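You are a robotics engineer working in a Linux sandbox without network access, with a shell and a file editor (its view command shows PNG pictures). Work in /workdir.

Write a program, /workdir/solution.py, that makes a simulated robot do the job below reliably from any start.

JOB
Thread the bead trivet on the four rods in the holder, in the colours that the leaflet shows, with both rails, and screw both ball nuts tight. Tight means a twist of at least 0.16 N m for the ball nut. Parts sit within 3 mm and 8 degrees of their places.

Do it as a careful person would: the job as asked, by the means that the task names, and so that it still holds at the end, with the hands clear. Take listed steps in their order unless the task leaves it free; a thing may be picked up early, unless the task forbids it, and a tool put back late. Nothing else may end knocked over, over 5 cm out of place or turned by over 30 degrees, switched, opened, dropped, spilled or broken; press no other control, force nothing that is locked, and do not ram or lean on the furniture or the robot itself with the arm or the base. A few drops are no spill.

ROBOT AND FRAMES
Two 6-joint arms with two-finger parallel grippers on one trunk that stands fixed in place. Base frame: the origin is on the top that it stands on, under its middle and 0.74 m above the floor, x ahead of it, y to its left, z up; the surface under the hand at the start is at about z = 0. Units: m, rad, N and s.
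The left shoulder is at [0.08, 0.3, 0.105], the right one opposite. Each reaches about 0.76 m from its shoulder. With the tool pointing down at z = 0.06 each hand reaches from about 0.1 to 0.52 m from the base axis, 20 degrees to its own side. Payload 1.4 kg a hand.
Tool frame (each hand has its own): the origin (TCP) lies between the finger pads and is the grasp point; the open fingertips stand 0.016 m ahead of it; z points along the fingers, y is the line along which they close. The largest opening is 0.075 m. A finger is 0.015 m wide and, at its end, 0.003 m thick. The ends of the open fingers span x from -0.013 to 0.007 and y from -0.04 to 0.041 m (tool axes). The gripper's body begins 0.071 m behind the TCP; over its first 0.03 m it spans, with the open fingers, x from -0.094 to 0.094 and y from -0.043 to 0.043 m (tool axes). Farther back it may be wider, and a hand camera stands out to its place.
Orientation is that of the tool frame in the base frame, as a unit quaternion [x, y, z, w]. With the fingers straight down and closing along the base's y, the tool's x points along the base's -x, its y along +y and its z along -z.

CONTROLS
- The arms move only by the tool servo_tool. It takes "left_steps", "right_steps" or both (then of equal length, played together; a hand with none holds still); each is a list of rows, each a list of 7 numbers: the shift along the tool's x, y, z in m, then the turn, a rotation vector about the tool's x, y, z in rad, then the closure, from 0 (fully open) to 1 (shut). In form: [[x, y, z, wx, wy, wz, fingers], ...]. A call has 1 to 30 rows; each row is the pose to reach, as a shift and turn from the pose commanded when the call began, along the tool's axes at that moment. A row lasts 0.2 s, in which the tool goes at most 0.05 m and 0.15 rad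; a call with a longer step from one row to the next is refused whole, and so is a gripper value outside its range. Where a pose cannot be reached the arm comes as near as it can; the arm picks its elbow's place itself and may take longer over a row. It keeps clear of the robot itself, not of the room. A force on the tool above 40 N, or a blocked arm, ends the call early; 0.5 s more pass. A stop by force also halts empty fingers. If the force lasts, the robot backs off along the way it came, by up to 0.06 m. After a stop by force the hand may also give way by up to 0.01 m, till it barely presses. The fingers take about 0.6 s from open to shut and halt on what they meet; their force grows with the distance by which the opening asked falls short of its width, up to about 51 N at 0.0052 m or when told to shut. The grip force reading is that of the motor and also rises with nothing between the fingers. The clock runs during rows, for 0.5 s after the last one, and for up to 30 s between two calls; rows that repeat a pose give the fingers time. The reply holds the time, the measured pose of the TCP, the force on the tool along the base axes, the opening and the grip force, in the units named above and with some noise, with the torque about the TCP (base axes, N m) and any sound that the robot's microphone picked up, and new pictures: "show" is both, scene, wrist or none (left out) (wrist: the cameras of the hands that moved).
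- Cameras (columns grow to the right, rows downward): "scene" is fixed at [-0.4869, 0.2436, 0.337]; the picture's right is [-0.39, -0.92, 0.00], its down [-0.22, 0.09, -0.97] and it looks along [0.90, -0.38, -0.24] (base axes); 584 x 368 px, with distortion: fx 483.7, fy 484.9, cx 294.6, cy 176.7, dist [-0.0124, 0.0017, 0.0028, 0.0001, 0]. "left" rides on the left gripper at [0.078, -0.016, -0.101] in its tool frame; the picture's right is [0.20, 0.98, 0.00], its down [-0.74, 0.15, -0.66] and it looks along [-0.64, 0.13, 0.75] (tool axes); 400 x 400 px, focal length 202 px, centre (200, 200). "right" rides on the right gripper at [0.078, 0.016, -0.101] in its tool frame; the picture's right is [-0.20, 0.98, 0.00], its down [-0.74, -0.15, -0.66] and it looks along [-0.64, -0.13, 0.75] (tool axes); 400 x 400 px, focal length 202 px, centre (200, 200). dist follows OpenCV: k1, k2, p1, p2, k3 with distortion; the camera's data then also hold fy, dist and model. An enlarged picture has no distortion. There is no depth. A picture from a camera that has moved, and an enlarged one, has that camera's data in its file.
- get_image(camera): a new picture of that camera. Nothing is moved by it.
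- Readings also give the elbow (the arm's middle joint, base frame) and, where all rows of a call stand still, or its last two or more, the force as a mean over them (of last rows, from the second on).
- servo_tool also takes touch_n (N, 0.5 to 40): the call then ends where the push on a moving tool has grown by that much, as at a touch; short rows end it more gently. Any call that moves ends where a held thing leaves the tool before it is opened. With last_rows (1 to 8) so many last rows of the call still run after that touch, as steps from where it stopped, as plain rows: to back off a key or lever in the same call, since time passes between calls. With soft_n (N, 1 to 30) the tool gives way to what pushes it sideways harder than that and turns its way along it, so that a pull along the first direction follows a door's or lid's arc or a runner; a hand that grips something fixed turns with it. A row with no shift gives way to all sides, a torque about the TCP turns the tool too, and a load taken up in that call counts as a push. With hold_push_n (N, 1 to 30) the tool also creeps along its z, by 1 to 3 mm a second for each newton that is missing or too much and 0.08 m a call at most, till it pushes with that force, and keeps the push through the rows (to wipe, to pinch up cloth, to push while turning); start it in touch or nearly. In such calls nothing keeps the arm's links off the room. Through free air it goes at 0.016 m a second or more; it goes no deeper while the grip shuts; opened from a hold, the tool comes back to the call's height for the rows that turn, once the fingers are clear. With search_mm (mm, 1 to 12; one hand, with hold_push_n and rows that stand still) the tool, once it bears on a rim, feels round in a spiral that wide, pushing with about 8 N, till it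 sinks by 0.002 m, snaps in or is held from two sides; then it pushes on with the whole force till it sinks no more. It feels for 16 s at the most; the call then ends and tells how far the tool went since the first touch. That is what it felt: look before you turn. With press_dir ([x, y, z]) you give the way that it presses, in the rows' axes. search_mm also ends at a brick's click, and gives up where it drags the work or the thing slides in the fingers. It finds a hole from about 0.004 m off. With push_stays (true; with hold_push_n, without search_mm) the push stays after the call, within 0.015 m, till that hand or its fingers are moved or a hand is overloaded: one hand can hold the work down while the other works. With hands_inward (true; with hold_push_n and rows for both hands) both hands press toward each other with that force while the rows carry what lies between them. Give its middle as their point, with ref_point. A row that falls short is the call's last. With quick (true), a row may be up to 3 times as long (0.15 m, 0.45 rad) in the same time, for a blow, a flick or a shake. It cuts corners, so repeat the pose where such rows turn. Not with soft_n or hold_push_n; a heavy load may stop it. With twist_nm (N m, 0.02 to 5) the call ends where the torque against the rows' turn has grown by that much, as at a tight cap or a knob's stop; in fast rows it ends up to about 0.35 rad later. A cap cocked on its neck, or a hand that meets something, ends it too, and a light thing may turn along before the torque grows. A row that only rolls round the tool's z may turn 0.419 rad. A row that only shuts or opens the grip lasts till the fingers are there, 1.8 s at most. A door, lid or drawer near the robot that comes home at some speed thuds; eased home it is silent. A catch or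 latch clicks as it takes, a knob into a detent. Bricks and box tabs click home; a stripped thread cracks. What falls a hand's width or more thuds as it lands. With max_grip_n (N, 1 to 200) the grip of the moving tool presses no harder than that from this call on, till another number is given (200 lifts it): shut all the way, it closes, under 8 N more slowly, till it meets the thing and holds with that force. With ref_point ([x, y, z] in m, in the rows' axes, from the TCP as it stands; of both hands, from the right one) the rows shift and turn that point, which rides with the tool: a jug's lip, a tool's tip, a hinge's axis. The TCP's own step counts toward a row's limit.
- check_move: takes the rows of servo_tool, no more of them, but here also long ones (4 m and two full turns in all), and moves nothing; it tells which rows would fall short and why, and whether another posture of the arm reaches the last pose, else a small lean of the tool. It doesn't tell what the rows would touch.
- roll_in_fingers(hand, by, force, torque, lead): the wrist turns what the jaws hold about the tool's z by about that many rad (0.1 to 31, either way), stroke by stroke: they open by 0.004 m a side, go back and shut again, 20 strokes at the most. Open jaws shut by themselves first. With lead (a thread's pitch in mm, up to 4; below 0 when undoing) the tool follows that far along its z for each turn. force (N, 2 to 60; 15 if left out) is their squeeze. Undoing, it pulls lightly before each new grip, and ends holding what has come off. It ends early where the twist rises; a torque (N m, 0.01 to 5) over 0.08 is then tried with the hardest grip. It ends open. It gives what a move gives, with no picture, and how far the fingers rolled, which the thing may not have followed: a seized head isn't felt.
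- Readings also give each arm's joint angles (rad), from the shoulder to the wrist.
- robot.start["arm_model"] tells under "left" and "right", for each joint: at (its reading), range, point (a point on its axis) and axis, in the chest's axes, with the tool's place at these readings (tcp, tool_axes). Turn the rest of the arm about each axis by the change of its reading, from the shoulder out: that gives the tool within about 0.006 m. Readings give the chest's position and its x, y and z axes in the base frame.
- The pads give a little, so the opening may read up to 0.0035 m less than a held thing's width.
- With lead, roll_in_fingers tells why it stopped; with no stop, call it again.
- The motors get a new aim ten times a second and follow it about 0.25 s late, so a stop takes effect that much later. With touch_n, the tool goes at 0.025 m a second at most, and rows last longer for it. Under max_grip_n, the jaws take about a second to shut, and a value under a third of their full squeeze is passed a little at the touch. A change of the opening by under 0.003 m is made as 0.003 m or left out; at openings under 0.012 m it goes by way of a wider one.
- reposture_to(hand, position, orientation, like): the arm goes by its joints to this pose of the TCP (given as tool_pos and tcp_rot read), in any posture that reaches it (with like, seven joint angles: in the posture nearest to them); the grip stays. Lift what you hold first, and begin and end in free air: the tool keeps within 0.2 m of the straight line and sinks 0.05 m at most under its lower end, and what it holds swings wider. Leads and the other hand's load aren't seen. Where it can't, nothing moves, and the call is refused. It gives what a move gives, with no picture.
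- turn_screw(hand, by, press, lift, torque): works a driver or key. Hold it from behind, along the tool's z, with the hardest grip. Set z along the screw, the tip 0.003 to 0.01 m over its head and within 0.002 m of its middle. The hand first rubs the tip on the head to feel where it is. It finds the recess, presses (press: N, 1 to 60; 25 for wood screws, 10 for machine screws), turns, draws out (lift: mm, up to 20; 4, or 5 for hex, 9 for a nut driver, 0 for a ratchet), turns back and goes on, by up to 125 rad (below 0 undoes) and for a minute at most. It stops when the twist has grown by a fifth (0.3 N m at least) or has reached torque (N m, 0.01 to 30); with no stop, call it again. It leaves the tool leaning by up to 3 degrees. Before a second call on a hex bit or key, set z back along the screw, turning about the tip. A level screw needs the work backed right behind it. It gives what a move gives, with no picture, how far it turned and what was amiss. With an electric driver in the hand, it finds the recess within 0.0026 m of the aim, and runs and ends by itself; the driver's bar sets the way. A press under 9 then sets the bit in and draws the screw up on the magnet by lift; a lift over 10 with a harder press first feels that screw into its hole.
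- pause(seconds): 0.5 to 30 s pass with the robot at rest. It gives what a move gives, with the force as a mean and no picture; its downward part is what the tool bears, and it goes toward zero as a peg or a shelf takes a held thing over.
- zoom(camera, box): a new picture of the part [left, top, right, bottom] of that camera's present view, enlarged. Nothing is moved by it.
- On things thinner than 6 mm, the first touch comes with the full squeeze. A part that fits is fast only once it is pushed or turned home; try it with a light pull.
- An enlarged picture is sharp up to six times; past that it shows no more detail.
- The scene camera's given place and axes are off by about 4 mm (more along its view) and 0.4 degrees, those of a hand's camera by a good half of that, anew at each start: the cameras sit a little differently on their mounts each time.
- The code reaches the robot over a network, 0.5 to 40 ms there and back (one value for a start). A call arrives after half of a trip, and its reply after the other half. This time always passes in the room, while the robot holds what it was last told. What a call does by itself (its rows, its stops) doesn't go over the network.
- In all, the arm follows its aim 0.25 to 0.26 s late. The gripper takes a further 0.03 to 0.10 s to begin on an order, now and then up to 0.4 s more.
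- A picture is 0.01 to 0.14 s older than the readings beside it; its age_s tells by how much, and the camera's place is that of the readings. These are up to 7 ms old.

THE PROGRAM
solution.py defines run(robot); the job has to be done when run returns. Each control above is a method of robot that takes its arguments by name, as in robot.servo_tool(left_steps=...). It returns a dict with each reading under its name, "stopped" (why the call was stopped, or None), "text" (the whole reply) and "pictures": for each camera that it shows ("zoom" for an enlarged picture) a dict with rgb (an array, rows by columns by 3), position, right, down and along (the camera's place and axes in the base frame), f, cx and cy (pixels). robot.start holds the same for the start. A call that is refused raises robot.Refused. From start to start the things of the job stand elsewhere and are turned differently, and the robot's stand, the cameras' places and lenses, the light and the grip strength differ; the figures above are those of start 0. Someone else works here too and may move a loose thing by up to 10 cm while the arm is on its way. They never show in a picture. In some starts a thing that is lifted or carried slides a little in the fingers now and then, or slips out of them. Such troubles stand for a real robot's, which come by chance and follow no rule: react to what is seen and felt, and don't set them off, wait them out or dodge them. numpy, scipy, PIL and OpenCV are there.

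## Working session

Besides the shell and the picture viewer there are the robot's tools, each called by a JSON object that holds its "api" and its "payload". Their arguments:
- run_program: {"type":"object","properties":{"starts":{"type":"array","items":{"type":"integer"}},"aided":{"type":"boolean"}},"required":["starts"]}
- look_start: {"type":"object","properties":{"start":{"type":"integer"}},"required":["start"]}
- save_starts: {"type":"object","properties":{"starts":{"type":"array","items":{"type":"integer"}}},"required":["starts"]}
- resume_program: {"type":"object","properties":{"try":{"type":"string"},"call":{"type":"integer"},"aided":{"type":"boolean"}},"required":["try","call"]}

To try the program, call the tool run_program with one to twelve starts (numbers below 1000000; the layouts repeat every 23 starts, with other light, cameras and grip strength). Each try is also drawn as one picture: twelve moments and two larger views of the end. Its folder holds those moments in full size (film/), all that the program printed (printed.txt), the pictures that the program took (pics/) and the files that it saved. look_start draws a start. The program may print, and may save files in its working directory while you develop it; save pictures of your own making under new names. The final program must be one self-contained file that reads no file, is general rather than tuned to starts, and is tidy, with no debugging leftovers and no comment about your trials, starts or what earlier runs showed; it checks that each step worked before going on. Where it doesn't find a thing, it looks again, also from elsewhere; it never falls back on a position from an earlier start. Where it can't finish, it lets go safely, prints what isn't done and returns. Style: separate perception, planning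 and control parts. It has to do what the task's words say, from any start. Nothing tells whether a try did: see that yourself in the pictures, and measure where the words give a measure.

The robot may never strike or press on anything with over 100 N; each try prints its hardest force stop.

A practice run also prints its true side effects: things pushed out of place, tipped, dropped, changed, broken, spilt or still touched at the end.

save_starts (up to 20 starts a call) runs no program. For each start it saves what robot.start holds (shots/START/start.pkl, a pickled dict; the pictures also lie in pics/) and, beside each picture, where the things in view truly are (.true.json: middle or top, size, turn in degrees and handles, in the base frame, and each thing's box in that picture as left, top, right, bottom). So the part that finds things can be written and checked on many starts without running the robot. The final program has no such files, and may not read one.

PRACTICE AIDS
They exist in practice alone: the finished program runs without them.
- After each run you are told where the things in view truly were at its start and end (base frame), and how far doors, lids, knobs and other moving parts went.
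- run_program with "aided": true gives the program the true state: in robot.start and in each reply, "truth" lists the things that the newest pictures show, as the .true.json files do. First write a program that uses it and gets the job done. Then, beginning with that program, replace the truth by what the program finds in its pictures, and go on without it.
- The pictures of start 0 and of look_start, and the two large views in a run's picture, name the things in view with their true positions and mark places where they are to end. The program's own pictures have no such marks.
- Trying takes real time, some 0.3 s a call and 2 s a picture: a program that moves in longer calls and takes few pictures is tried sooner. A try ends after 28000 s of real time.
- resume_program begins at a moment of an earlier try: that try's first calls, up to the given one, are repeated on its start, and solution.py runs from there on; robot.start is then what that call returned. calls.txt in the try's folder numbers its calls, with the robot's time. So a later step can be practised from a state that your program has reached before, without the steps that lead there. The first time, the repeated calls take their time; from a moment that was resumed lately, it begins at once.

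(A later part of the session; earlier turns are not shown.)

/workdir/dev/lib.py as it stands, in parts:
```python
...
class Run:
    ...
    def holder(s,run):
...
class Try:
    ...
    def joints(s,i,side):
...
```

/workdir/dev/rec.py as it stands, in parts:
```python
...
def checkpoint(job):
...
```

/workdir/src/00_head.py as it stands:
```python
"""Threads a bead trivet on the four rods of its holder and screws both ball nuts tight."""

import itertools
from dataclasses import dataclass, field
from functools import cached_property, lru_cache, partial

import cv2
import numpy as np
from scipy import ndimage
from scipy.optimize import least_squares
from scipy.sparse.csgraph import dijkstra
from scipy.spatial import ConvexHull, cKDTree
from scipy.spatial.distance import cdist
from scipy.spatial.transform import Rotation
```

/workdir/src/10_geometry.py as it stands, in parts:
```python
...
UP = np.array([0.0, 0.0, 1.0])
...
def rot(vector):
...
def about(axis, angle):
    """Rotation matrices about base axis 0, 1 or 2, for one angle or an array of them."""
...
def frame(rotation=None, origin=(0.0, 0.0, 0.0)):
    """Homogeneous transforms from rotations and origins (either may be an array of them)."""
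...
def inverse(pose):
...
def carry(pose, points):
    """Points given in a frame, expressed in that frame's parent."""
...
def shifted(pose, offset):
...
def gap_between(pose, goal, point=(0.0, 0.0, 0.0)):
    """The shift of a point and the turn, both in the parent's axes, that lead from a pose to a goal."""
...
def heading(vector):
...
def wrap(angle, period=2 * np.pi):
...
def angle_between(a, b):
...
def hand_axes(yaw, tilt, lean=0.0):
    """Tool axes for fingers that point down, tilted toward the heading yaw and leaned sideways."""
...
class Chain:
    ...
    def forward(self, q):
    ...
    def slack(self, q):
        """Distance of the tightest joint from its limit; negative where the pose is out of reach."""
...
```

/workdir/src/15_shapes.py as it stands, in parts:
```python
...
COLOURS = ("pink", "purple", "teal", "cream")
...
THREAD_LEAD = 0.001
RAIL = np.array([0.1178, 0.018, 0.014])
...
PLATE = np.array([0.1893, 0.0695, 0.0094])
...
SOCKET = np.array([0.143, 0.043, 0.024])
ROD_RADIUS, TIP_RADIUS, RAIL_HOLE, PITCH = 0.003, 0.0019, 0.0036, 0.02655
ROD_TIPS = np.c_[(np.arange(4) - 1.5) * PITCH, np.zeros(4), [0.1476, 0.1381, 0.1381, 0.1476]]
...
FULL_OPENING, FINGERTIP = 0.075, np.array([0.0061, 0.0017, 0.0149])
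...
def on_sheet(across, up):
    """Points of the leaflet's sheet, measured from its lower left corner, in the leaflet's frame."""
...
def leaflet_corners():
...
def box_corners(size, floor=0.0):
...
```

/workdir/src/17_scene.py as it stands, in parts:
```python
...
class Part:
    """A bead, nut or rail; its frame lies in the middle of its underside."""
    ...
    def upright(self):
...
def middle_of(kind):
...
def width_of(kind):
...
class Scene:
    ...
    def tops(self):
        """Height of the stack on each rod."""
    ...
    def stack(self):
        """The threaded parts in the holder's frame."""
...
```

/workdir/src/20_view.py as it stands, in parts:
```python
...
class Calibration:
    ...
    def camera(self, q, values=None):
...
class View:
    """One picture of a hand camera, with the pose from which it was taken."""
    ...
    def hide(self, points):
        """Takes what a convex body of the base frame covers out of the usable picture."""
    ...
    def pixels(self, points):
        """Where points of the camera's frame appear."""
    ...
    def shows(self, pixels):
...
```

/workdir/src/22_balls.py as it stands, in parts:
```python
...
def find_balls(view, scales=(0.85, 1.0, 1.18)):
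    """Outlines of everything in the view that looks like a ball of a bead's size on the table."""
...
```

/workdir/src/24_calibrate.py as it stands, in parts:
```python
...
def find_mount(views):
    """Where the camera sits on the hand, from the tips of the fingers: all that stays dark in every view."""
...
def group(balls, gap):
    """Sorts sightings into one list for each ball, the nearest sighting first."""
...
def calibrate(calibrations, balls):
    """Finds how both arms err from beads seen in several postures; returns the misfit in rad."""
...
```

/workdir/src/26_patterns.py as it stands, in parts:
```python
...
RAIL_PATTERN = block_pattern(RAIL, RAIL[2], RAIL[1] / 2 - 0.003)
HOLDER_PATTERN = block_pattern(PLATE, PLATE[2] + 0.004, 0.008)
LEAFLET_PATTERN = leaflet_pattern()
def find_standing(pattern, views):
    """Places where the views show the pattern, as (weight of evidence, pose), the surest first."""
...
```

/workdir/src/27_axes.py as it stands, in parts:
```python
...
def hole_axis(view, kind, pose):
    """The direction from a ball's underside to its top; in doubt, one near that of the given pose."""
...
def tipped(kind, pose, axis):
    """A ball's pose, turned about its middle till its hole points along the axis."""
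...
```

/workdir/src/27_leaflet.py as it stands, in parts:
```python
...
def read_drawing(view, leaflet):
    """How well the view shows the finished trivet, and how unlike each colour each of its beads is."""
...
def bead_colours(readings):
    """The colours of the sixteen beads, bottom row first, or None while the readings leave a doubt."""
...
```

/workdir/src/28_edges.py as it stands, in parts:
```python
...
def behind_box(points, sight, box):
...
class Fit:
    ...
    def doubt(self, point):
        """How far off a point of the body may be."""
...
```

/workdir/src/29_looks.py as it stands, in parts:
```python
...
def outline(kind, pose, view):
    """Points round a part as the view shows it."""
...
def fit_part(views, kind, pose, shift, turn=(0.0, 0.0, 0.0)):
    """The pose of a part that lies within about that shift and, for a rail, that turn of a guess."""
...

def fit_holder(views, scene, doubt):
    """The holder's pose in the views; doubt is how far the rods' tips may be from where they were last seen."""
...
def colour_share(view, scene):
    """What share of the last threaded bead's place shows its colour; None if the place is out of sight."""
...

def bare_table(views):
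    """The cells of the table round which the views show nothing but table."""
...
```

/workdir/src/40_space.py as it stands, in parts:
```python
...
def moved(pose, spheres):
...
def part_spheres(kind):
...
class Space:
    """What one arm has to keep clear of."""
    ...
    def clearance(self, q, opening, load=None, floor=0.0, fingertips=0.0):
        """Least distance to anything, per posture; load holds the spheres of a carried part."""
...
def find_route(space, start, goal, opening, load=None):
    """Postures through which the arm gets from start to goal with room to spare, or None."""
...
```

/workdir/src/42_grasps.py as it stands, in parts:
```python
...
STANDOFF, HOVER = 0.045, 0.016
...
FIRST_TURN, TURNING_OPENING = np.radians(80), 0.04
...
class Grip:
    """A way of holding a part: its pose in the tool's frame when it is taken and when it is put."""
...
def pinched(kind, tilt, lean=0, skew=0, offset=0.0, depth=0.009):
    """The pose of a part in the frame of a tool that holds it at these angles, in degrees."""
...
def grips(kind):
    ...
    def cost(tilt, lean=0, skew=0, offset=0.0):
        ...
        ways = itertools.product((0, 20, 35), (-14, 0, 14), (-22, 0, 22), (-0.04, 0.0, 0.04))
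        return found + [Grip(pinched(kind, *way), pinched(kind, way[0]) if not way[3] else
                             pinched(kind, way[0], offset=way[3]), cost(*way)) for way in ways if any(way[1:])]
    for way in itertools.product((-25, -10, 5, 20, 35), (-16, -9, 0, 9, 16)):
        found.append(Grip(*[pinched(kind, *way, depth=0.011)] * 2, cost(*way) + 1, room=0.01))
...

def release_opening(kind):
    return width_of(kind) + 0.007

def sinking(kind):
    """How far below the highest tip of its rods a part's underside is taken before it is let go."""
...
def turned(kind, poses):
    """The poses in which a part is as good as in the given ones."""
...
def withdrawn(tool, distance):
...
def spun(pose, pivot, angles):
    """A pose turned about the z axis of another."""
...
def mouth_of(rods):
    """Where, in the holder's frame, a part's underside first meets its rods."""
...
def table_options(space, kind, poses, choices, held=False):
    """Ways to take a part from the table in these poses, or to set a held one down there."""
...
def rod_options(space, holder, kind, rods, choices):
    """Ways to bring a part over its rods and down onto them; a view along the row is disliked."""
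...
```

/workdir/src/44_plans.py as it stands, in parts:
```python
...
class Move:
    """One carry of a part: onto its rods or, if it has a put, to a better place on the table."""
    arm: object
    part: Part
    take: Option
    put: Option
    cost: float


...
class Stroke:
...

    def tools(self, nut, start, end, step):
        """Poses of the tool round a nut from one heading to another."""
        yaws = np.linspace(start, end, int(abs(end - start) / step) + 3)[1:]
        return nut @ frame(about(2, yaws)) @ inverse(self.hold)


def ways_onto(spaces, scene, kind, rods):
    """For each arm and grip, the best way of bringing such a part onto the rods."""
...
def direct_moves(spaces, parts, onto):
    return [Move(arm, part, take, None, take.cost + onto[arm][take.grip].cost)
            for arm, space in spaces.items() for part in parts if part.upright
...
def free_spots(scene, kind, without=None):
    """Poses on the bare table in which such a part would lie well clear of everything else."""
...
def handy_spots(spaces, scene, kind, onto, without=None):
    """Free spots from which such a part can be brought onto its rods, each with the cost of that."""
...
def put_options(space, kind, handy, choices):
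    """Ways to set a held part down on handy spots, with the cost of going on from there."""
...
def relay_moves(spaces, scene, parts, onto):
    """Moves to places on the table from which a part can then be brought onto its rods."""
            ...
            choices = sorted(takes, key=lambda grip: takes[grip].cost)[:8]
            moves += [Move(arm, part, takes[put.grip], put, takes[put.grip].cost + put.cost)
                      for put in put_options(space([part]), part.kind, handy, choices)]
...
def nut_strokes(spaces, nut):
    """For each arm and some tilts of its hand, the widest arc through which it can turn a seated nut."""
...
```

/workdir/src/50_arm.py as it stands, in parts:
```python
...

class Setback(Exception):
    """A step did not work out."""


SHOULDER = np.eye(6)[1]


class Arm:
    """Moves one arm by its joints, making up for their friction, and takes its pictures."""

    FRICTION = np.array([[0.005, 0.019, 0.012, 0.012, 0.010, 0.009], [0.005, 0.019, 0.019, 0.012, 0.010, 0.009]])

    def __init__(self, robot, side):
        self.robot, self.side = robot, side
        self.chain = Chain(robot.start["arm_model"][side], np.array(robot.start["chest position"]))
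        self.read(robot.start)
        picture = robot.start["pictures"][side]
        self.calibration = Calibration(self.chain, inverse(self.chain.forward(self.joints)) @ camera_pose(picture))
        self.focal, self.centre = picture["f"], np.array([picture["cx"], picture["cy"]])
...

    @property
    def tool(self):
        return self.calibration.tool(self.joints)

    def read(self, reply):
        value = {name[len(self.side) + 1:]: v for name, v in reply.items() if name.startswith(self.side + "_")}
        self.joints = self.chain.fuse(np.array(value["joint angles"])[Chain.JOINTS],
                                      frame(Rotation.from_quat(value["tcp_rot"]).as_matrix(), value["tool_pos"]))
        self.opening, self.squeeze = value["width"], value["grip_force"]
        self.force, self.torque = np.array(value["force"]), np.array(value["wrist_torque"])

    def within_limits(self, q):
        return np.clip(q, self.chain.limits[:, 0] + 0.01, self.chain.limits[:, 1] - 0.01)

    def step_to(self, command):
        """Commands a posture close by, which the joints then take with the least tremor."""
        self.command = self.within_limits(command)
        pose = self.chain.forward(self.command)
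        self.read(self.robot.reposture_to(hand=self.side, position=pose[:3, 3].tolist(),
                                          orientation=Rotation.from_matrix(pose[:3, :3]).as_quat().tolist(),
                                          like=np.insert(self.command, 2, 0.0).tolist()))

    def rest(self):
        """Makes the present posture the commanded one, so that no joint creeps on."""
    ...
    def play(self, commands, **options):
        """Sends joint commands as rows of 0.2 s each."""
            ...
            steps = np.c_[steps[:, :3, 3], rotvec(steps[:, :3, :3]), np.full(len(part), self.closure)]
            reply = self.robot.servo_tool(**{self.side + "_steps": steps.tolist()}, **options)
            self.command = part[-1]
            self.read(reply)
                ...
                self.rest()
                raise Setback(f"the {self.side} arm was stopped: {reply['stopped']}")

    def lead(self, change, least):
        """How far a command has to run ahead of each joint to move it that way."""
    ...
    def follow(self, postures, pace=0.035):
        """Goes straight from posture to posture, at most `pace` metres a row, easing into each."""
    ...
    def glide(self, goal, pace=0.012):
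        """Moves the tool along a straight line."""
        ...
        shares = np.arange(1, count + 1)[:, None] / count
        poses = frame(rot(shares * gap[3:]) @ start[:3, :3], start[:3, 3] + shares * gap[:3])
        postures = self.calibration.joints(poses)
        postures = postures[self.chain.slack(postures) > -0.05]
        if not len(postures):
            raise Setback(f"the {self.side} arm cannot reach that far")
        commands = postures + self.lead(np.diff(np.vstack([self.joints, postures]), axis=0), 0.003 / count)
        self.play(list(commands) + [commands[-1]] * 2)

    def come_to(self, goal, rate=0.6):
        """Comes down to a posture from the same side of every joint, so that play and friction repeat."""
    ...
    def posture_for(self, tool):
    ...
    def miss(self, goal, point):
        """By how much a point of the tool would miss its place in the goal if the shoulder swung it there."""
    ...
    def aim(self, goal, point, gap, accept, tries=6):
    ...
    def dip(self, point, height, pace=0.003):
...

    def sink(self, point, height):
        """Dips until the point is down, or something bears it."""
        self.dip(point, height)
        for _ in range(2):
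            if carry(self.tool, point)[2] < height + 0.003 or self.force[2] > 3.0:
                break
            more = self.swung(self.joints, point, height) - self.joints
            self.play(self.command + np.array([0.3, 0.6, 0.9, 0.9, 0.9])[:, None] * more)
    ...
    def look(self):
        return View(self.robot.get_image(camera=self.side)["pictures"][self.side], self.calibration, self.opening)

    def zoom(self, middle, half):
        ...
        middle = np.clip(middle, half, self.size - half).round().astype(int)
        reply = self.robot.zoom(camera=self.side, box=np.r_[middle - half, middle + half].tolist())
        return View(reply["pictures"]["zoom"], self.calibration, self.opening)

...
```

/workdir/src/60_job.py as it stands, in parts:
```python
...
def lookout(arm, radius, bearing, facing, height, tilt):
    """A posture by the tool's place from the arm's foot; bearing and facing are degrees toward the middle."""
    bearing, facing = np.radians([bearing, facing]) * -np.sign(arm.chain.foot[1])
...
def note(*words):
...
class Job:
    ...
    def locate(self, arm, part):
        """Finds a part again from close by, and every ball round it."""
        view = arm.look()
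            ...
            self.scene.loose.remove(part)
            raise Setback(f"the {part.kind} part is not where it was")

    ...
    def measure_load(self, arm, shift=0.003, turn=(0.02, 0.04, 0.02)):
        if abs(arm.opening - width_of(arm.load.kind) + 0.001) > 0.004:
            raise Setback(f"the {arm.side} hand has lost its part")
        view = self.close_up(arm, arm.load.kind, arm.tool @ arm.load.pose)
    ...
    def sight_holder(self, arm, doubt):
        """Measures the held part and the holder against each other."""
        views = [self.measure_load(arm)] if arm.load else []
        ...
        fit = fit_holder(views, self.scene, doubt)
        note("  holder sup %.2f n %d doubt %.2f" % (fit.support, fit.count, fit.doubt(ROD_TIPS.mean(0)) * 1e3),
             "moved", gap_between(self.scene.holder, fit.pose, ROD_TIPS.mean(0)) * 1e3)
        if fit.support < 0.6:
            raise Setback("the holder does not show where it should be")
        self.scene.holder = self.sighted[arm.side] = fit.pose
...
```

```bash
cd /workdir && cp -r src tmp/src_old_ctx && python3 - <<'EOF'
import re
p='src/50_arm.py'; s=open(p).read()
s=s.replace('''class Setback(Exception):
    """A step did not work out."""

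''','''class Setback(Exception):
    """A step did not work out."""


class Missing(Setback):
    """A part is not where it was thought to be."""


class Twisted(Setback):
    """A turn of the hand has met the torque that was to end it."""


@dataclass(eq=False)
class Load(Part):
    """A held part, in the tool's frame, and how often this hold may yet be tried on the rods."""
    chances: int = 0

''')
s=s.replace('''    def read(self, reply):
''','''    @property
    def holds(self):
        """Whether the fingers are as far apart as their load is wide."""
        return self.load is not None and abs(self.opening - width_of(self.load.kind) + 0.001) < 0.004

    def call(self, control, **arguments):
        try:
            return getattr(self.robot, control)(**arguments)
        except self.robot.Refused as refusal:
            raise Setback(f"the {self.side} arm refused a call: {refusal}") from refusal

    def read(self, reply):
''')
s=s.replace('''        self.force, self.torque = np.array(value["force"]), np.array(value["wrist_torque"])
''','''        self.force, self.torque = np.array(value["force"]), np.array(value["wrist_torque"])
''')
s=s.replace('''        self.command = self.within_limits(command)
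        pose = self.chain.forward(self.command)
        self.read(self.robot.reposture_to(hand=self.side, position=pose[:3, 3].tolist(),
                                          orientation=Rotation.from_matrix(pose[:3, :3]).as_quat().tolist(),
                                          like=np.insert(self.command, 2, 0.0).tolist()))
''','''        command = self.within_limits(command)
        pose = self.chain.forward(command)
        self.read(self.call("reposture_to", hand=self.side, position=pose[:3, 3].tolist(),
                            orientation=Rotation.from_matrix(pose[:3, :3]).as_quat().tolist(),
                            like=np.insert(command, 2, 0.0).tolist()))
        self.command = command
''')
s=s.replace('''            reply = self.robot.servo_tool(**{self.side + "_steps": steps.tolist()}, **options)
''','''            reply = self.call("servo_tool", **{self.side + "_steps": steps.tolist()}, **options)
''')
s=s.replace('''                raise Setback(f"the {self.side} arm was stopped: {reply['stopped']}")
''','''                kind = Twisted if "torque grew" in reply["stopped"] else Setback
                raise kind(f"the {self.side} arm was stopped: {reply['stopped']}")
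''')
s=s.replace('''        poses = frame(rot(shares * gap[3:]) @ start[:3, :3], start[:3, 3] + shares * gap[:3])
        postures = self.calibration.joints(poses)
        postures = postures[self.chain.slack(postures) > -0.05]
        if not len(postures):
            raise Setback(f"the {self.side} arm cannot reach that far")
        commands = postures + self.lead(np.diff(np.vstack([self.joints, postures]), axis=0), 0.003 / count)
        self.play(list(commands) + [commands[-1]] * 2)
''','''        self.sweep(frame(rot(shares * gap[3:]) @ start[:3, :3], start[:3, 3] + shares * gap[:3]), 0.003 / count)

    def sweep(self, poses, least=0.004, **options):
        """Takes the tool through these poses, one a row; joints that move less than `least` get no lead."""
        postures = self.calibration.joints(poses)
        postures = postures[self.chain.slack(postures) > -0.05]
        if not len(postures):
            raise Setback(f"the {self.side} arm cannot reach that far")
        commands = postures + self.lead(np.diff(np.vstack([self.joints, postures]), axis=0), least)
        self.play(list(commands) + [commands[-1]] * 2, **options)
''')
s=s.replace('''    def sink(self, point, height):
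        """Dips until the point is down, or something bears it."""
        self.dip(point, height)
        for _ in range(2):
            if carry(self.tool, point)[2] < height + 0.003 or self.force[2] > 3.0:
                break
''','''    def sink(self, point, height, tolerance):
        """Dips until the point is down, or something bears it."""
        if carry(self.tool, point)[2] > height + tolerance:
            self.dip(point, height)
        for _ in range(2):
            if carry(self.tool, point)[2] < height + tolerance or self.force[2] > 3.0:
                break
''')
s=s.replace('''        return View(self.robot.get_image(camera=self.side)["pictures"][self.side], self.calibration, self.opening)
''','''        return View(self.call("get_image", camera=self.side)["pictures"][self.side], self.calibration, self.opening)
''')
s=s.replace('''        reply = self.robot.zoom(camera=self.side, box=np.r_[middle - half, middle + half].tolist())
''','''        reply = self.call("zoom", camera=self.side, box=np.r_[middle - half, middle + half].tolist())
''')
s+='''
    def close_up(self, kind, pose):
        points = carry(pose, box_corners(RAIL) if kind == "rail" else [middle_of(kind)])
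        return self.zoom_on(points, 0.008 if kind == "rail" else 0.027)
'''
open(p,'w').write(s)

p='src/42_grasps.py'; s=open(p).read()
s=s.replace('''        return found + [Grip(pinched(kind, *way), pinched(kind, way[0]) if not way[3] else
                             pinched(kind, way[0], offset=way[3]), cost(*way)) for way in ways if any(way[1:])]
''','''        return found + [Grip(pinched(kind, *way), pinched(kind, way[0], offset=way[3]), cost(*way))
                        for way in ways if any(way[1:])]
''')
s=s.replace('''def release_opening(kind):
''','''def resting_grips(load):
    """The grip on a held part and, for a ball, others by which it would be put down less upright."""
    holds = [load.pose] + [pinched(load.kind, tilt) for tilt in range(-30, 41, 10) if load.kind != "rail"]
    return [Grip(hold, hold, 15 * angle_between(hold[:3, 2], load.pose[:3, 2]), room=0.012) for hold in holds]


def release_opening(kind):
''')
open(p,'w').write(s)

p='src/44_plans.py'; s=open(p).read()
s=s.replace('''    """One carry of a part: onto its rods or, if it has a put, to a better place on the table."""
    arm: object
    part: Part
    take: Option
    put: Option
    cost: float
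''','''    """One carry of a part: onto its rods if it is direct, else to a better place on the table."""
    arm: object
    part: Part
    take: Option
    direct: bool
    cost: float
''')
s=s.replace('''    def tools(self, nut, start, end, step):
        """Poses of the tool round a nut from one heading to another."""
        yaws = np.linspace(start, end, int(abs(end - start) / step) + 3)[1:]
        return nut @ frame(about(2, yaws)) @ inverse(self.hold)
''','''    def tool(self, nut, yaw):
        return nut @ frame(about(2, yaw)) @ inverse(self.hold)

    def arc(self, nut, start, end, step):
        """Poses of the tool round a nut from one heading to another."""
        return self.tool(nut, np.linspace(start, end, int(abs(end - start) / step) + 3)[1:])

    def reached(self, nut, tool):
        """The heading at which a tool stands."""
        middle = (self.first + self.last) / 2
        return middle + wrap(heading((inverse(nut) @ tool @ self.hold)[:3, 0]) - middle)
''')
s=s.replace("Move(arm, part, take, None, take.cost","Move(arm, part, take, True, take.cost")
s=s.replace("Move(arm, part, takes[put.grip], put, takes","Move(arm, part, takes[put.grip], False, takes")
s=s.replace('''def ways_onto(spaces''','''def assembly_steps(colours):
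    """Every part with its rods, in the order in which they go on."""
    beads, rail = [(colour, [k % 4]) for k, colour in enumerate(colours)], [("rail", [0, 1, 2, 3])]
    return beads[:8] + rail + beads[8:] + rail + [("nut", [0]), ("nut", [3])]


def ways_onto(spaces''')
open(p,'w').write(s)

p='src/29_looks.py'; s=open(p).read()
s=s.replace('''def fit_holder(''','''def measure_part(view, kind, pose, shift, turn=0.02):
    """A part's pose near a guess, sought more widely if need be; None if the view does not show it."""
    fit = fit_part([view], kind, pose, shift, np.multiply(turn, [1.0, 1.5, 1.0]))
    if fit.support < 0.7:
        wider = fit_part([view], kind, pose, 2 * shift, np.multiply(turn, [3.0, 6.0, 3.0]))
        fit = wider if wider.support > fit.support + 0.1 else fit
    note("  part sup %.2f n %d" % (fit.support, fit.count), "moved", gap_between(pose, fit.pose) * 1e3)
    return fit.pose if fit.support > 0.45 else None


def refind_rail(view, pose):
    """The rail that the view shows best, first sought where it was; None if it shows none."""
    guesses = [pose] + [found for _, found in RAIL_PATTERN.search(view, 2, 0.4)]
    fits = [fit_part([view], "rail", guess, 0.005, (0.01, 0.01, 0.06)) for guess in guesses]
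    near = [fit for fit in fits if fit.support > 0.6 and np.linalg.norm(gap_between(fit.pose, pose)[:3]) < 0.035]
    best = max(near or fits, key=lambda fit: fit.support)
    fits = [best] + [fit_part([view], "rail", best.pose @ frame(None, [shift, 0, 0]), 0.003, (0.01, 0.01, 0.02))
                     for shift in (-PITCH, PITCH)]
    best = max(fits, key=lambda fit: fit.support)
    note("  rail fits", [(round(f.support, 2), f.count) for f in fits])
    return max(turned("rail", best.pose), key=lambda p: p[:3, 0] @ pose[:3, 0]) if best.support > 0.6 else None


def lies_loose(ball, scene):
    """Whether an outline is that of a ball on the table, and not of one in the leaflet or on the rods."""
    place, eye = carry(inverse(scene.holder), [ball.place, ball.view.pose[:3, 3]])
    stacked = behind_box(place[None], (eye - place)[None], box_corners([SOCKET[0], 0.03, scene.tops().max()]))[0]
    return abs(ball.excess) < 0.15 and not stacked and ball.view.shows(ball.view.pixels(ball.ray))


def fit_holder(''')
s=s.replace('''def bare_table(''','''def shows_threaded(view, scene):
    """Whether the view shows the last threaded part on its rods; None if it does not tell."""
    last = scene.stack()[-1]
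    if last.kind in COLOURS:
        share = colour_share(view, scene)
        note("  share", share)
        return None if share is None else share > 0.15
    rise = 0.006 if last.kind == "nut" else 0.0
    fit = fit_part([view], last.kind, scene.holder @ shifted(last.pose, rise * UP), 0.003, (0.01, 0.02, 0.01))
    note("  seen %.2f %d" % (fit.support, fit.count), gap_between(scene.holder @ last.pose, fit.pose) * 1e3)
    return None if fit.count < 25 else fit.support > 0.3


def bare_table(''')
open(p,'w').write(s)
EOF
rm src/60_job.py
cat > src/60_cell.py <<'EOF'


# ---------------------------------------------------------------- getting about and looking round

SURVEY = np.array([(0.17, 10, -25, 0.16, 3), (0.17, 25, 25, 0.16, 3), (0.17, 40, 75, 0.16, 3),
                   (0.2, 65, 65, 0.25, 25), (0.2, 25, 25, 0.25, 25), (0.2, -15, -15, 0.25, 25)])
PARKED = (0.17, 0, 0, 0.19, 15)
STOCK = {"rail": 2, "nut": 2, **dict.fromkeys(COLOURS, 4)}


def lookout(arm, radius, bearing, facing, height, tilt):
    """A posture by the tool's place from the arm's foot; bearing and facing are degrees toward the middle."""
    bearing, facing = np.radians([bearing, facing]) * -np.sign(arm.chain.foot[1])
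    place = arm.chain.foot + [radius * np.cos(bearing), radius * np.sin(bearing), height]
    return arm.chain.solve(frame(hand_axes(facing, np.radians(tilt)), place))


class Workcell:
    """Both arms and what is known of the things round them.

    Its unrest grows with each setback, and makes it look from other places and choose other ways."""

    def __init__(self, robot):
        self.arms = [Arm(robot, side) for side in ("left", "right")]
        self.scene, self.sighted = None, {}
        self.unrest, self.random = 0, np.random.default_rng(0)

    def choose(self, options, what):
        if not options:
            raise Setback(f"no way was found to {what}")
        return min(options, key=lambda option: option.cost + 1.5 * self.unrest * self.random.random())

    def other(self, arm):
        return self.arms[1 - self.arms.index(arm)]

    def space(self, arm, without=()):
        other = self.other(arm)
        return Space(self.scene, arm.calibration, other.calibration, lookout(other, *PARKED), without)

    @property
    def spaces(self):
        return {arm: partial(self.space, arm) for arm in self.arms}

    def park(self, arm):
        if np.abs(arm.joints - lookout(arm, *PARKED)).max() > 0.1:
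            self.route(arm, lookout(arm, *PARKED))

    def travel(self, arm, goal):
        self.park(self.other(arm))
        self.route(arm, goal)

    def route(self, arm, goal):
        opening = max(arm.opening, FULL_OPENING * (1 - arm.closure))
        load = arm.load and moved(arm.load.pose, part_spheres(arm.load.kind))
        way = find_route(self.space(arm), arm.joints, goal, opening, load)
        if way is None:
            raise Setback(f"no clear way was found for the {arm.side} arm")
        arm.follow(way)

    def lookouts(self):
        return SURVEY + min(self.unrest, 2) * self.random.uniform([0, -5, -10, 0, -2], [0, 3, 10, 0.02, 2], SURVEY.shape)

    def survey(self):
        """Calibrates the arms and finds everything on the table; returns the colours that the leaflet shows."""
        views = []
        for arm in self.arms:
            arm.follow([lookout(arm, *PARKED)])
        for arm in self.arms:
            plain = []
            for spot in self.lookouts():
                arm.follow([lookout(arm, *spot)])
                plain.append(arm.look())
                if spot[-1] > 15:
                    views += [arm.zoom([x, 110], 100) for x in (100, 300)]
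            arm.follow([lookout(arm, *PARKED)])
            arm.calibration.mount = find_mount(plain)
            views += plain
        balls = [ball for view in views for ball in find_balls(view)]
        misfit = calibrate([arm.calibration for arm in self.arms], balls)
        note("misfit", misfit)
        if misfit > 0.008:
            raise Setback("the beads do not show well enough to calibrate the arms")
        for view in views:
            view.pose = view.calibration.camera(view.joints)
        holders, leaflets = find_standing(HOLDER_PATTERN, views), find_standing(LEAFLET_PATTERN, views)
        if not holders or not leaflets:
            raise Setback("the holder or the leaflet does not show")
        self.scene = Scene(holders[0][1], leaflets[0][1], [])
        readings = [read_drawing(view, self.scene.leaflet) for view in views]
        self.take_stock(views, balls)
        return bead_colours(readings) or self.study_leaflet(readings)

    def study_leaflet(self, readings):
        for arm, spot in itertools.product(self.arms, self.lookouts()[3:]):
            self.travel(arm, lookout(arm, *spot))
            view = arm.zoom_on(carry(self.scene.leaflet, on_sheet(*DRAWING)), 0.08)
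            readings.append(read_drawing(view, self.scene.leaflet))
            if bead_colours(readings):
                return bead_colours(readings)
        raise Setback("the leaflet cannot be read")

    def search(self):
        """Looks the whole table over again."""
        views = []
        for arm, spot in itertools.product(self.arms, self.lookouts()):
            with suppress(Setback):
                arm.open_to(FULL_OPENING, at_once=False)
                self.travel(arm, lookout(arm, *spot))
                views.append(arm.look())
                if spot[-1] > 15:
                    views += [arm.zoom([x, 110], 100) for x in (100, 300)]
        self.take_stock(views, [ball for view in views for ball in find_balls(view)])

    def take_stock(self, views, balls):
        scene = self.scene
        scene.bare = bare_table(views)
        for view in views:
            view.hide(carry(scene.leaflet, leaflet_corners()))
        groups = group([ball for ball in balls if lies_loose(ball, scene)], 0.03)
        groups.sort(key=lambda sightings: -sum(ball.support / ball.distance ** 2 for ball in sightings))
        found = [Part(g[0].kind, frame(None, g[0].place - middle_of(g[0].kind))) for g in groups]
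        for view in views:
            view.hide(carry(scene.holder, box_corners([SOCKET[0], SOCKET[1], scene.tops().max()])))
        found += [Part("rail", pose) for _, pose in find_standing(RAIL_PATTERN, views)]
        scene.loose = [part for kind in STOCK for part in [p for p in found if p.kind == kind][:self.unused(kind)]]
        note("stock", [(p.kind, *(p.place[:2] * 1e3).round().astype(int).tolist()) for p in scene.loose])

    def unused(self, kind):
        return STOCK[kind] - sum(threaded == kind for threaded, _ in self.scene.threaded)

    def locate(self, arm, part):
        """Finds a part again from close by, and every ball round it."""
        scene, view = self.scene, arm.look()
        view.hide(carry(scene.leaflet, leaflet_corners()))
        seen = []
        for ball in find_balls(view):
            if ball.distance < 0.35 and lies_loose(ball, scene):
                same = [p for p in scene.loose if p.kind == ball.kind and p not in seen
                        and np.linalg.norm(p.middle - ball.place) < 0.025]
                if not same:
                    note("new", ball.kind, ball.place)
                    same = [Part(ball.kind, frame())]
                    scene.loose += same
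                seen.append(min(same, key=lambda p: np.linalg.norm(p.middle - ball.place)))
                seen[-1].pose = shifted(seen[-1].pose, ball.place - seen[-1].middle)
        pose = refind_rail(view, part.pose) if part.kind == "rail" else part.pose if part in seen else None
        if pose is None:
            scene.loose.remove(part)
            raise Missing(f"the {part.kind} part is not where it was")
        part.pose = pose

    def measure(self, arm, part, shift):
        """Refines the pose of a part, given in the base frame, from a close-up; returns that view."""
        view = arm.close_up(part.kind, part.pose)
        pose = measure_part(view, part.kind, part.pose, shift)
        if pose is None:
            raise Setback(f"the {part.kind} part does not show where it should be")
        part.pose = pose
        return view

    def measure_load(self, arm, hanging=True):
        """Finds how the held part lies in the fingers; a ball that has rolled there is unfit for the rods."""
        load = arm.load
        if not arm.holds:
            raise Setback(f"the {arm.side} hand has lost its part")
        view = arm.close_up(load.kind, arm.tool @ load.pose)
        tool = view.pose @ inverse(arm.calibration.mount)
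        pose = measure_part(view, load.kind, tool @ load.pose, 0.003, 0.03)
        if pose is None:
            raise Setback(f"the {load.kind} part does not show between the fingers")
        if hanging and load.kind != "rail":
            axis = hole_axis(view, load.kind, pose)
            note("  axis %.1f" % np.degrees(angle_between(axis, pose[:3, 2])), axis @ pose[:3, :3] * 57.3)
            if np.degrees(angle_between(axis, pose[:3, 2])) > (12 if load.kind == "nut" else 8) + 1.5 * self.unrest:
                pose, load.chances = tipped(load.kind, pose, axis), -1
        load.pose = inverse(tool) @ pose
        return view

    def recall_holder(self, arm):
        """Goes by the holder's pose as this arm last saw it, since each arm errs in its own way."""
        self.scene.holder = self.sighted.get(arm.side, self.scene.holder)

    def sight_holder(self, arm, doubt, hanging=True):
        """Measures the held part and the holder against each other."""
        views = [self.measure_load(arm, hanging)] if arm.load else []
        views.append(arm.zoom_on(carry(self.scene.holder, np.vstack([box_corners(PLATE), ROD_TIPS])), 0.01))
        for view in views if arm.load else []:
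            view.hide(outline(arm.load.kind, arm.tool @ arm.load.pose, view))
        fit = fit_holder(views, self.scene, doubt)
        if fit.support < 0.6:
            fit = fit_holder(views, self.scene, 2.5 * doubt)
        note("  holder sup %.2f n %d doubt %.2f" % (fit.support, fit.count, fit.doubt(ROD_TIPS.mean(0)) * 1e3), "moved", gap_between(self.scene.holder, fit.pose, ROD_TIPS.mean(0)) * 1e3)
        if fit.support < 0.6:
            raise Setback("the holder does not show where it should be")
        self.scene.holder = self.sighted[arm.side] = fit.pose
        return views[-1]
EOF
cat > src/62_skills.py <<'EOF'


# ---------------------------------------------------------------- taking and setting down

GRIP_FORCE = 25


def sight_part(cell, arm, part):
    """Makes sure from above that a part lies where and as it was thought to."""
    expected = part.pose
    cell.locate(arm, part)
    gap = gap_between(expected, part.pose)
    if np.linalg.norm(gap[:3]) > 0.018 or np.linalg.norm(gap[3:]) > 0.15:
        raise Setback(f"the {part.kind} part has moved")
    view = cell.measure(arm, part, 0.005)
    if part.kind != "rail":
        axis = hole_axis(view, part.kind, part.pose)
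        note("  stands %.0f" % np.degrees(angle_between(axis, part.pose[:3, 2])))
        if angle_between(axis, part.pose[:3, 2]) > (0.7 if part.upright else 0.3):
            part.pose = tipped(part.kind, part.pose, UP if axis[2] > 0.8 else axis)
            raise Setback(f"the {part.kind} part lies another way up")


def pick(cell, move):
    arm, part, grip = move.arm, move.part, move.take.grip
    to_tool, pinch = inverse(part.pose) @ move.take.tool, carry(grip.approach, middle_of(part.kind))
    arm.open_to(grip.opening(part.kind), at_once=False)
    cell.travel(arm, arm.posture_for(withdrawn(move.take.tool, STANDOFF)))
    sight_part(cell, arm, part)
    arm.glide(withdrawn(part.pose @ to_tool, 0.018))
    cell.measure(arm, part, 0.002)
    goal = part.pose @ to_tool
    arm.aim(goal, pinch, max(0.024 - grip.room, 0.002), lambda miss: np.linalg.norm(miss[:3]) < 0.0012, tries=3)
    note("  at", gap_between(arm.tool, goal, pinch) * 1e3)
    arm.sink(pinch, carry(goal, pinch)[2], 0.001)
    note("  down", gap_between(arm.tool, goal, pinch) * 1e3, arm.force)
    hold = grip.hold if part.kind == "rail" else inverse(arm.tool) @ part.pose
    hold = shifted(hold, carry(hold, middle_of(part.kind)) * [0, -1, 0])
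    arm.load = Load(part.kind, hold, chances=3 * move.direct)
    cell.scene.loose.remove(part)
    arm.shut(GRIP_FORCE)
    if not arm.holds:
        raise Setback(f"the {arm.side} hand has missed its part")
    arm.glide(withdrawn(goal, STANDOFF))
    cell.measure_load(arm)
    note("  held", gap_between(grip.hold, arm.load.pose, middle_of(part.kind))[:3] * 1e3, arm.opening)


def set_down(cell, arm, put):
    kind, middle = arm.load.kind, middle_of(arm.load.kind)
    cell.travel(arm, arm.posture_for(withdrawn(put.tool, STANDOFF)))
    cell.measure_load(arm)
    goal = shifted(put.tool, carry(put.part, middle) - carry(put.tool, arm.load.middle))
    if kind == "rail":
        goal = put.part @ inverse(arm.load.pose)
    arm.glide(shifted(goal, 0.008 * UP))
    arm.sink(arm.load.middle, carry(put.part, middle)[2] - 0.003, 0.001)
    note("  set", gap_between(arm.tool, goal, arm.load.middle) * 1e3, arm.force)
    cell.scene.loose.append(Part(kind, put.part))
    arm.load = None
    arm.open_to(put.grip.opening(kind))
    arm.glide(withdrawn(arm.tool, STANDOFF))


def back_off(cell, arm):
    """Lets go of what is not the arm's load, and leaves any narrow place the way it was entered."""
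    if arm.load:
        arm.shut(GRIP_FORCE)
    if not arm.holds and arm.closure == 1.0:
        arm.open_to(TURNING_OPENING)
    spheres = moved(arm.load.pose, part_spheres(arm.load.kind)) if arm.holds else None
    if cell.space(arm).clearance(arm.joints, arm.opening, spheres)[0] < 0.012:
        if arm.holds:
            arm.dip(np.zeros(3), arm.tool[2, 3] + 0.025)
        else:
            arm.glide(withdrawn(arm.tool, 0.03))


# ---------------------------------------------------------------- threading

def line_up(cell, arm, rods, entry):
    """Hovers with the held part so that a swing of the shoulder will set it on its rods."""
    load, scene = arm.load, cell.scene
    reach = ROD_TIPS[-1, 0] if load.kind == "rail" else 0.0
    gap = 0.007 + 0.4 * (ROD_TIPS[:, 2].max() - mouth_of(rods)[2])
    allowed = 0.0013 if load.kind in COLOURS else 0.0008

    def goal():
        return scene.holder @ entry @ inverse(load.pose)

    def size(miss):
        return max(np.linalg.norm(miss[:3]) + reach * abs(miss[5]), 0.03 * np.linalg.norm(miss[3:5]))

    def sight(doubt):
        cell.sight_holder(arm, doubt)
        if load.chances < 0:
            raise Setback(f"the {load.kind} part has rolled in the fingers")

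    above = shifted(goal(), (HOVER + 0.008) * UP)
    if load.kind == "rail":
        above = above @ frame(None, [0, 0.022 * np.sign(arm.calibration.mount[1, 3]), 0])
    cell.travel(arm, arm.posture_for(above))
    arm.come_to(arm.posture_for(shifted(above, -0.008 * UP)), 0.7)
    sight(0.005)
    for _ in range(4):
        arm.aim(goal(), load.place, gap, lambda miss: size(miss) < 0.6 * allowed)
        note("  aimed", arm.miss(goal(), load.place) * 1e3)
        sight(0.001)
        note("  miss", arm.miss(goal(), load.place) * 1e3)
        if size(arm.miss(goal(), load.place)) < allowed:
            return
    if size(arm.miss(goal(), load.place)) > 2 * allowed:
        raise Setback(f"the {load.kind} part does not come to rest over its rod")


def slip_on(cell, arm, rods):
    """Lowers the held part onto its rods; a nut is pressed onto the thread and started on it."""
    load, scene = arm.load, cell.scene
    tips = carry(scene.holder, mouth_of(rods))[2]
    with suppress(Setback):
        if load.kind == "nut":
            arm.dip(load.place, tips - 0.011)
        else:
            arm.sink(load.place, tips - sinking(load.kind), 0.003)
        cell.sight_holder(arm, 0.002, hanging=False)
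    offset = carry(inverse(scene.holder) @ arm.tool, load.place) - mouth_of(rods)
    note("  sunk", offset * 1e3, arm.force)
    if np.hypot(*offset[:2]) > 0.005 or -offset[2] < {"nut": 0.0015, "rail": 0.005}.get(load.kind, 0.004):
        raise Setback(f"the {load.kind} part has not gone onto its rod")
    if load.kind == "nut":
        axis = frame(scene.holder[:3, :3], carry(arm.tool, load.place))
        with suppress(Setback):
            arm.sweep(spun(shifted(arm.tool, -0.004 * UP), axis, -np.linspace(0, FIRST_TURN, 13)[1:]))


def thread(cell, arm, rods, entry):
    """Puts the held part on its rods, and looks whether it is there when it has left the fingers."""
    kind, scene = arm.load.kind, cell.scene
    try:
        line_up(cell, arm, rods, entry)
        slip_on(cell, arm, rods)
    except Setback:
        arm.shut(GRIP_FORCE)
        if arm.holds:
            raise
    there, arm.load = arm.holds, None
    scene.threaded.append((kind, rods))
    with suppress(Setback):
        arm.open_to(release_opening(kind))
        arm.glide(withdrawn(arm.tool, 0.03))
        seen = shows_threaded(cell.sight_holder(arm, 0.002), scene)
        there = there if seen is None else seen
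    if not there:
        scene.threaded.pop()
        raise Missing(f"the {kind} part is not on its rod")


# ---------------------------------------------------------------- screwing a nut down

RUNNING_GRIP, RUNNING_TWIST = 28, 0.11
FIRM_STROKES = [(45, 0.25), (55, 0.23), (70, 0.21), (70, 0.19)]
NUT_TRAVEL = 0.0065


def turn_nut(arm, stroke, nut, press, grip, twist, step):
    """One stroke, and the way back with open fingers; returns the angle and whether the torque ended it."""
    arm.shut(grip)
    if abs(arm.opening - width_of("nut") + 0.001) > 0.005:
        raise Setback("the fingers have missed the nut")
    start, bound = stroke.reached(nut.pose, arm.tool), False
    try:
        arm.sweep(stroke.arc(shifted(nut.pose, -press * UP), start, stroke.last, step), twist_nm=twist)
    except Twisted:
        bound = True
    end = stroke.reached(nut.pose, arm.tool)
    note("  stroke %.0f" % np.degrees(start - end), bound, "w %.1f g %.0f" % (arm.opening * 1e3, arm.squeeze), (inverse(nut.pose) @ arm.tool @ stroke.hold)[:3, 3] * 1e3, arm.force)
    nut.pose = shifted(nut.pose, -(start - end) / (2 * np.pi) * THREAD_LEAD * UP)
    arm.open_to(TURNING_OPENING)
    arm.sweep(stroke.arc(nut.pose, end, stroke.first, 0.12))
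    return start - end, bound


def screw_down(cell):
    """Runs the last threaded nut down its rod and tightens it."""
    scene, seat = cell.scene, cell.scene.stack()[-1].pose
    stroke = cell.choose(nut_strokes(cell.spaces, scene.holder @ seat), "turn the nut")
    arm = stroke.arm
    note("== screw", arm.side, np.degrees([stroke.first, stroke.last]))
    cell.recall_holder(arm)
    arm.open_to(TURNING_OPENING, at_once=False)
    cell.travel(arm, arm.posture_for(withdrawn(stroke.tool(scene.holder @ seat, stroke.first), STANDOFF)))
    cell.sight_holder(arm, 0.005)
    nut = Part("nut", scene.holder @ shifted(seat, NUT_TRAVEL / 2 * UP))
    cell.measure(arm, nut, 0.003)
    arm.glide(withdrawn(stroke.tool(nut.pose, stroke.first), 0.015))
    cell.measure(arm, nut, 0.002)
    arm.glide(stroke.tool(nut.pose, stroke.first), pace=0.005)

    turns, stops, firm = 0.0, 0, None
    for count in itertools.count():
        if count % 3 == 0 or firm is not None:
            with suppress(Setback):
                cell.measure(arm, nut, 0.002)
        if firm is None:
            angle, bound = turn_nut(arm, stroke, nut, 0.003 if count < 3 else 0.0005, RUNNING_GRIP, RUNNING_TWIST, 0.12)
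            firm = 0.0 if bound or turns > NUT_TRAVEL / THREAD_LEAD + 1 else None
        else:
            angle, bound = turn_nut(arm, stroke, nut, 0.0005, *FIRM_STROKES[min(int(firm), 3)], 0.04)
            stops = stops + 1 if bound else 0
            firm += 0.0 if bound else 0.5
        turns += angle / (2 * np.pi)
        if stops == 2 or turns > NUT_TRAVEL / THREAD_LEAD + 4 or count > 90:
            break
    arm.glide(withdrawn(arm.tool, 0.03))
    cell.sight_holder(arm, 0.002)
    cell.measure(arm, nut, 0.002)
    gap = carry(inverse(scene.holder @ seat), nut.place)[2]
    note("  nut gap %.1f turns %.2f stops %d" % (gap * 1e3, turns, stops))
    if stops < 2 or (gap > 0.003 and turns < 5):
        raise Setback("the nut is not down and tight")
EOF
cat > src/64_job.py <<'EOF'


# ======================================================================================
# The job
# ======================================================================================

class Job:
    """Takes the assembly on step by step, and tries a step again after a setback."""

    PATIENCE = 14

    def __init__(self, robot):
        self.cell = Workcell(robot)
        self.steps, self.tight, self.stale = None, 0, False

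    @property
    def threaded(self):
        return self.cell.scene.threaded if self.steps else []

    @property
    def progress(self):
        return bool(self.steps) + len(self.threaded) + self.tight

    def work(self):
        """Returns None when the job is done, else the last setback."""
        best, idle, trouble = 0, 0, None
        while self.tight < 2:
            if idle > self.PATIENCE:
                return trouble or Setback("the parts could not be brought within reach")
            try:
                self.advance()
            except Setback as setback:
                note("!!", setback)
                trouble = setback
                self.recover(setback)
            idle += 1
            if self.progress > best:
                best, idle, self.cell.unrest = self.progress, 0, 0
                checkpoint(self)
        return None

    def advance(self):
        holding = [arm for arm in self.cell.arms if arm.load]
        if self.steps is None:
            self.steps = assembly_steps(self.cell.survey())
        elif holding:
            self.deliver(holding[0], *self.steps[len(self.threaded)])
        elif sum(kind == "nut" for kind, _ in self.threaded) > self.tight:
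            screw_down(self.cell)
            self.tight += 1
        else:
            self.fetch(*self.steps[len(self.threaded)])

    def fetch(self, kind, rods):
        cell = self.cell
        if self.stale or not any(part.kind == kind for part in cell.scene.loose):
            cell.search()
        self.stale = True
        parts = [part for part in cell.scene.loose if part.kind == kind]
        onto = ways_onto(cell.spaces, cell.scene, kind, rods)
        moves = direct_moves(cell.spaces, parts, onto) or relay_moves(cell.spaces, cell.scene, parts, onto)
        move = cell.choose(moves, f"take a {kind} part")
        self.stale = False
        note("==", kind, rods, move.arm.side, move.part.place, move.direct, "%.1f" % move.cost)
        pick(cell, move)

    def deliver(self, arm, kind, rods):
        cell, load = self.cell, arm.load
        cell.recall_holder(arm)
        options = []
        if load.chances > 0:
            options = rod_options(cell.space(arm), cell.scene.holder, kind, rods, [Grip(load.pose, load.pose)])
        if options:
            load.chances -= 1
            thread(cell, arm, rods, inverse(cell.scene.holder) @ cell.choose(options, "thread it").part)
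        else:
            self.put_by(arm, rods)

    def put_by(self, arm, rods):
        """Sets the held part down where it can be taken afresh."""
        cell, kind, choices = self.cell, arm.load.kind, resting_grips(arm.load)
        handy = handy_spots(cell.spaces, cell.scene, kind, ways_onto(cell.spaces, cell.scene, kind, rods))
        options = (put_options(cell.space(arm), kind, handy, choices)
                   or table_options(cell.space(arm), kind, turned(kind, free_spots(cell.scene, kind)), choices[:3], True))
        put = cell.choose(options, f"set the {kind} part down")
        note("== put by", arm.side, put.part[:3, 3] * 1e3, "%.1f" % put.cost)
        set_down(cell, arm, put)

    def recover(self, setback):
        cell = self.cell
        cell.unrest += 1
        for arm in cell.arms if self.steps else []:
            with suppress(Setback):
                back_off(cell, arm)
            if arm.load and not arm.holds:
                arm.load, self.stale = None, True
        if self.steps and isinstance(setback, Missing):
            kind = self.steps[len(self.threaded)][0]
            self.stale |= sum(part.kind == kind for part in cell.scene.loose) < cell.unused(kind)

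    def leave(self):
        """Sets down what is held and takes both hands away."""
        for arm in self.cell.arms if self.steps else []:
            for _ in range(3):
                try:
                    if arm.load:
                        self.put_by(arm, self.steps[len(self.threaded)][1])
                    self.cell.park(arm)
                    break
                except Setback as setback:
                    self.recover(setback)

    def undone(self):
        if self.steps is None:
            return "everything"
        left = [f"{kind} on rod {', '.join(str(rod + 1) for rod in rods)}"
                for kind, rods in self.steps[len(self.threaded):]]
        return "; ".join(left + [f"tightening {2 - self.tight} of the nuts"])


def run(robot):
    job = Job(robot)
    trouble = job.work()
    job.leave()
    print(f"Not done: {job.undone()} ({trouble})." if trouble else "The trivet is threaded and both nuts are tight.")
EOF
sed -i 's/^import itertools$/import itertools\nfrom contextlib import suppress/' src/00_head.py; head -8 src/00_head.py; grep -h "misfit" runs/01[35]*/log.txt
```

```text
"""Threads a bead trivet on the four rods of its holder and screws both ball nuts tight."""

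import itertools
from contextlib import suppress
from dataclasses import dataclass, field
from functools import cached_property, lru_cache, partial

import cv2
42 misfit 0.001415287608468134
42 misfit 0.0013730927994756964
42 misfit 0.0013355637471760854
42 misfit 0.0017102359863208488
42 misfit 0.0012723257447330336
```

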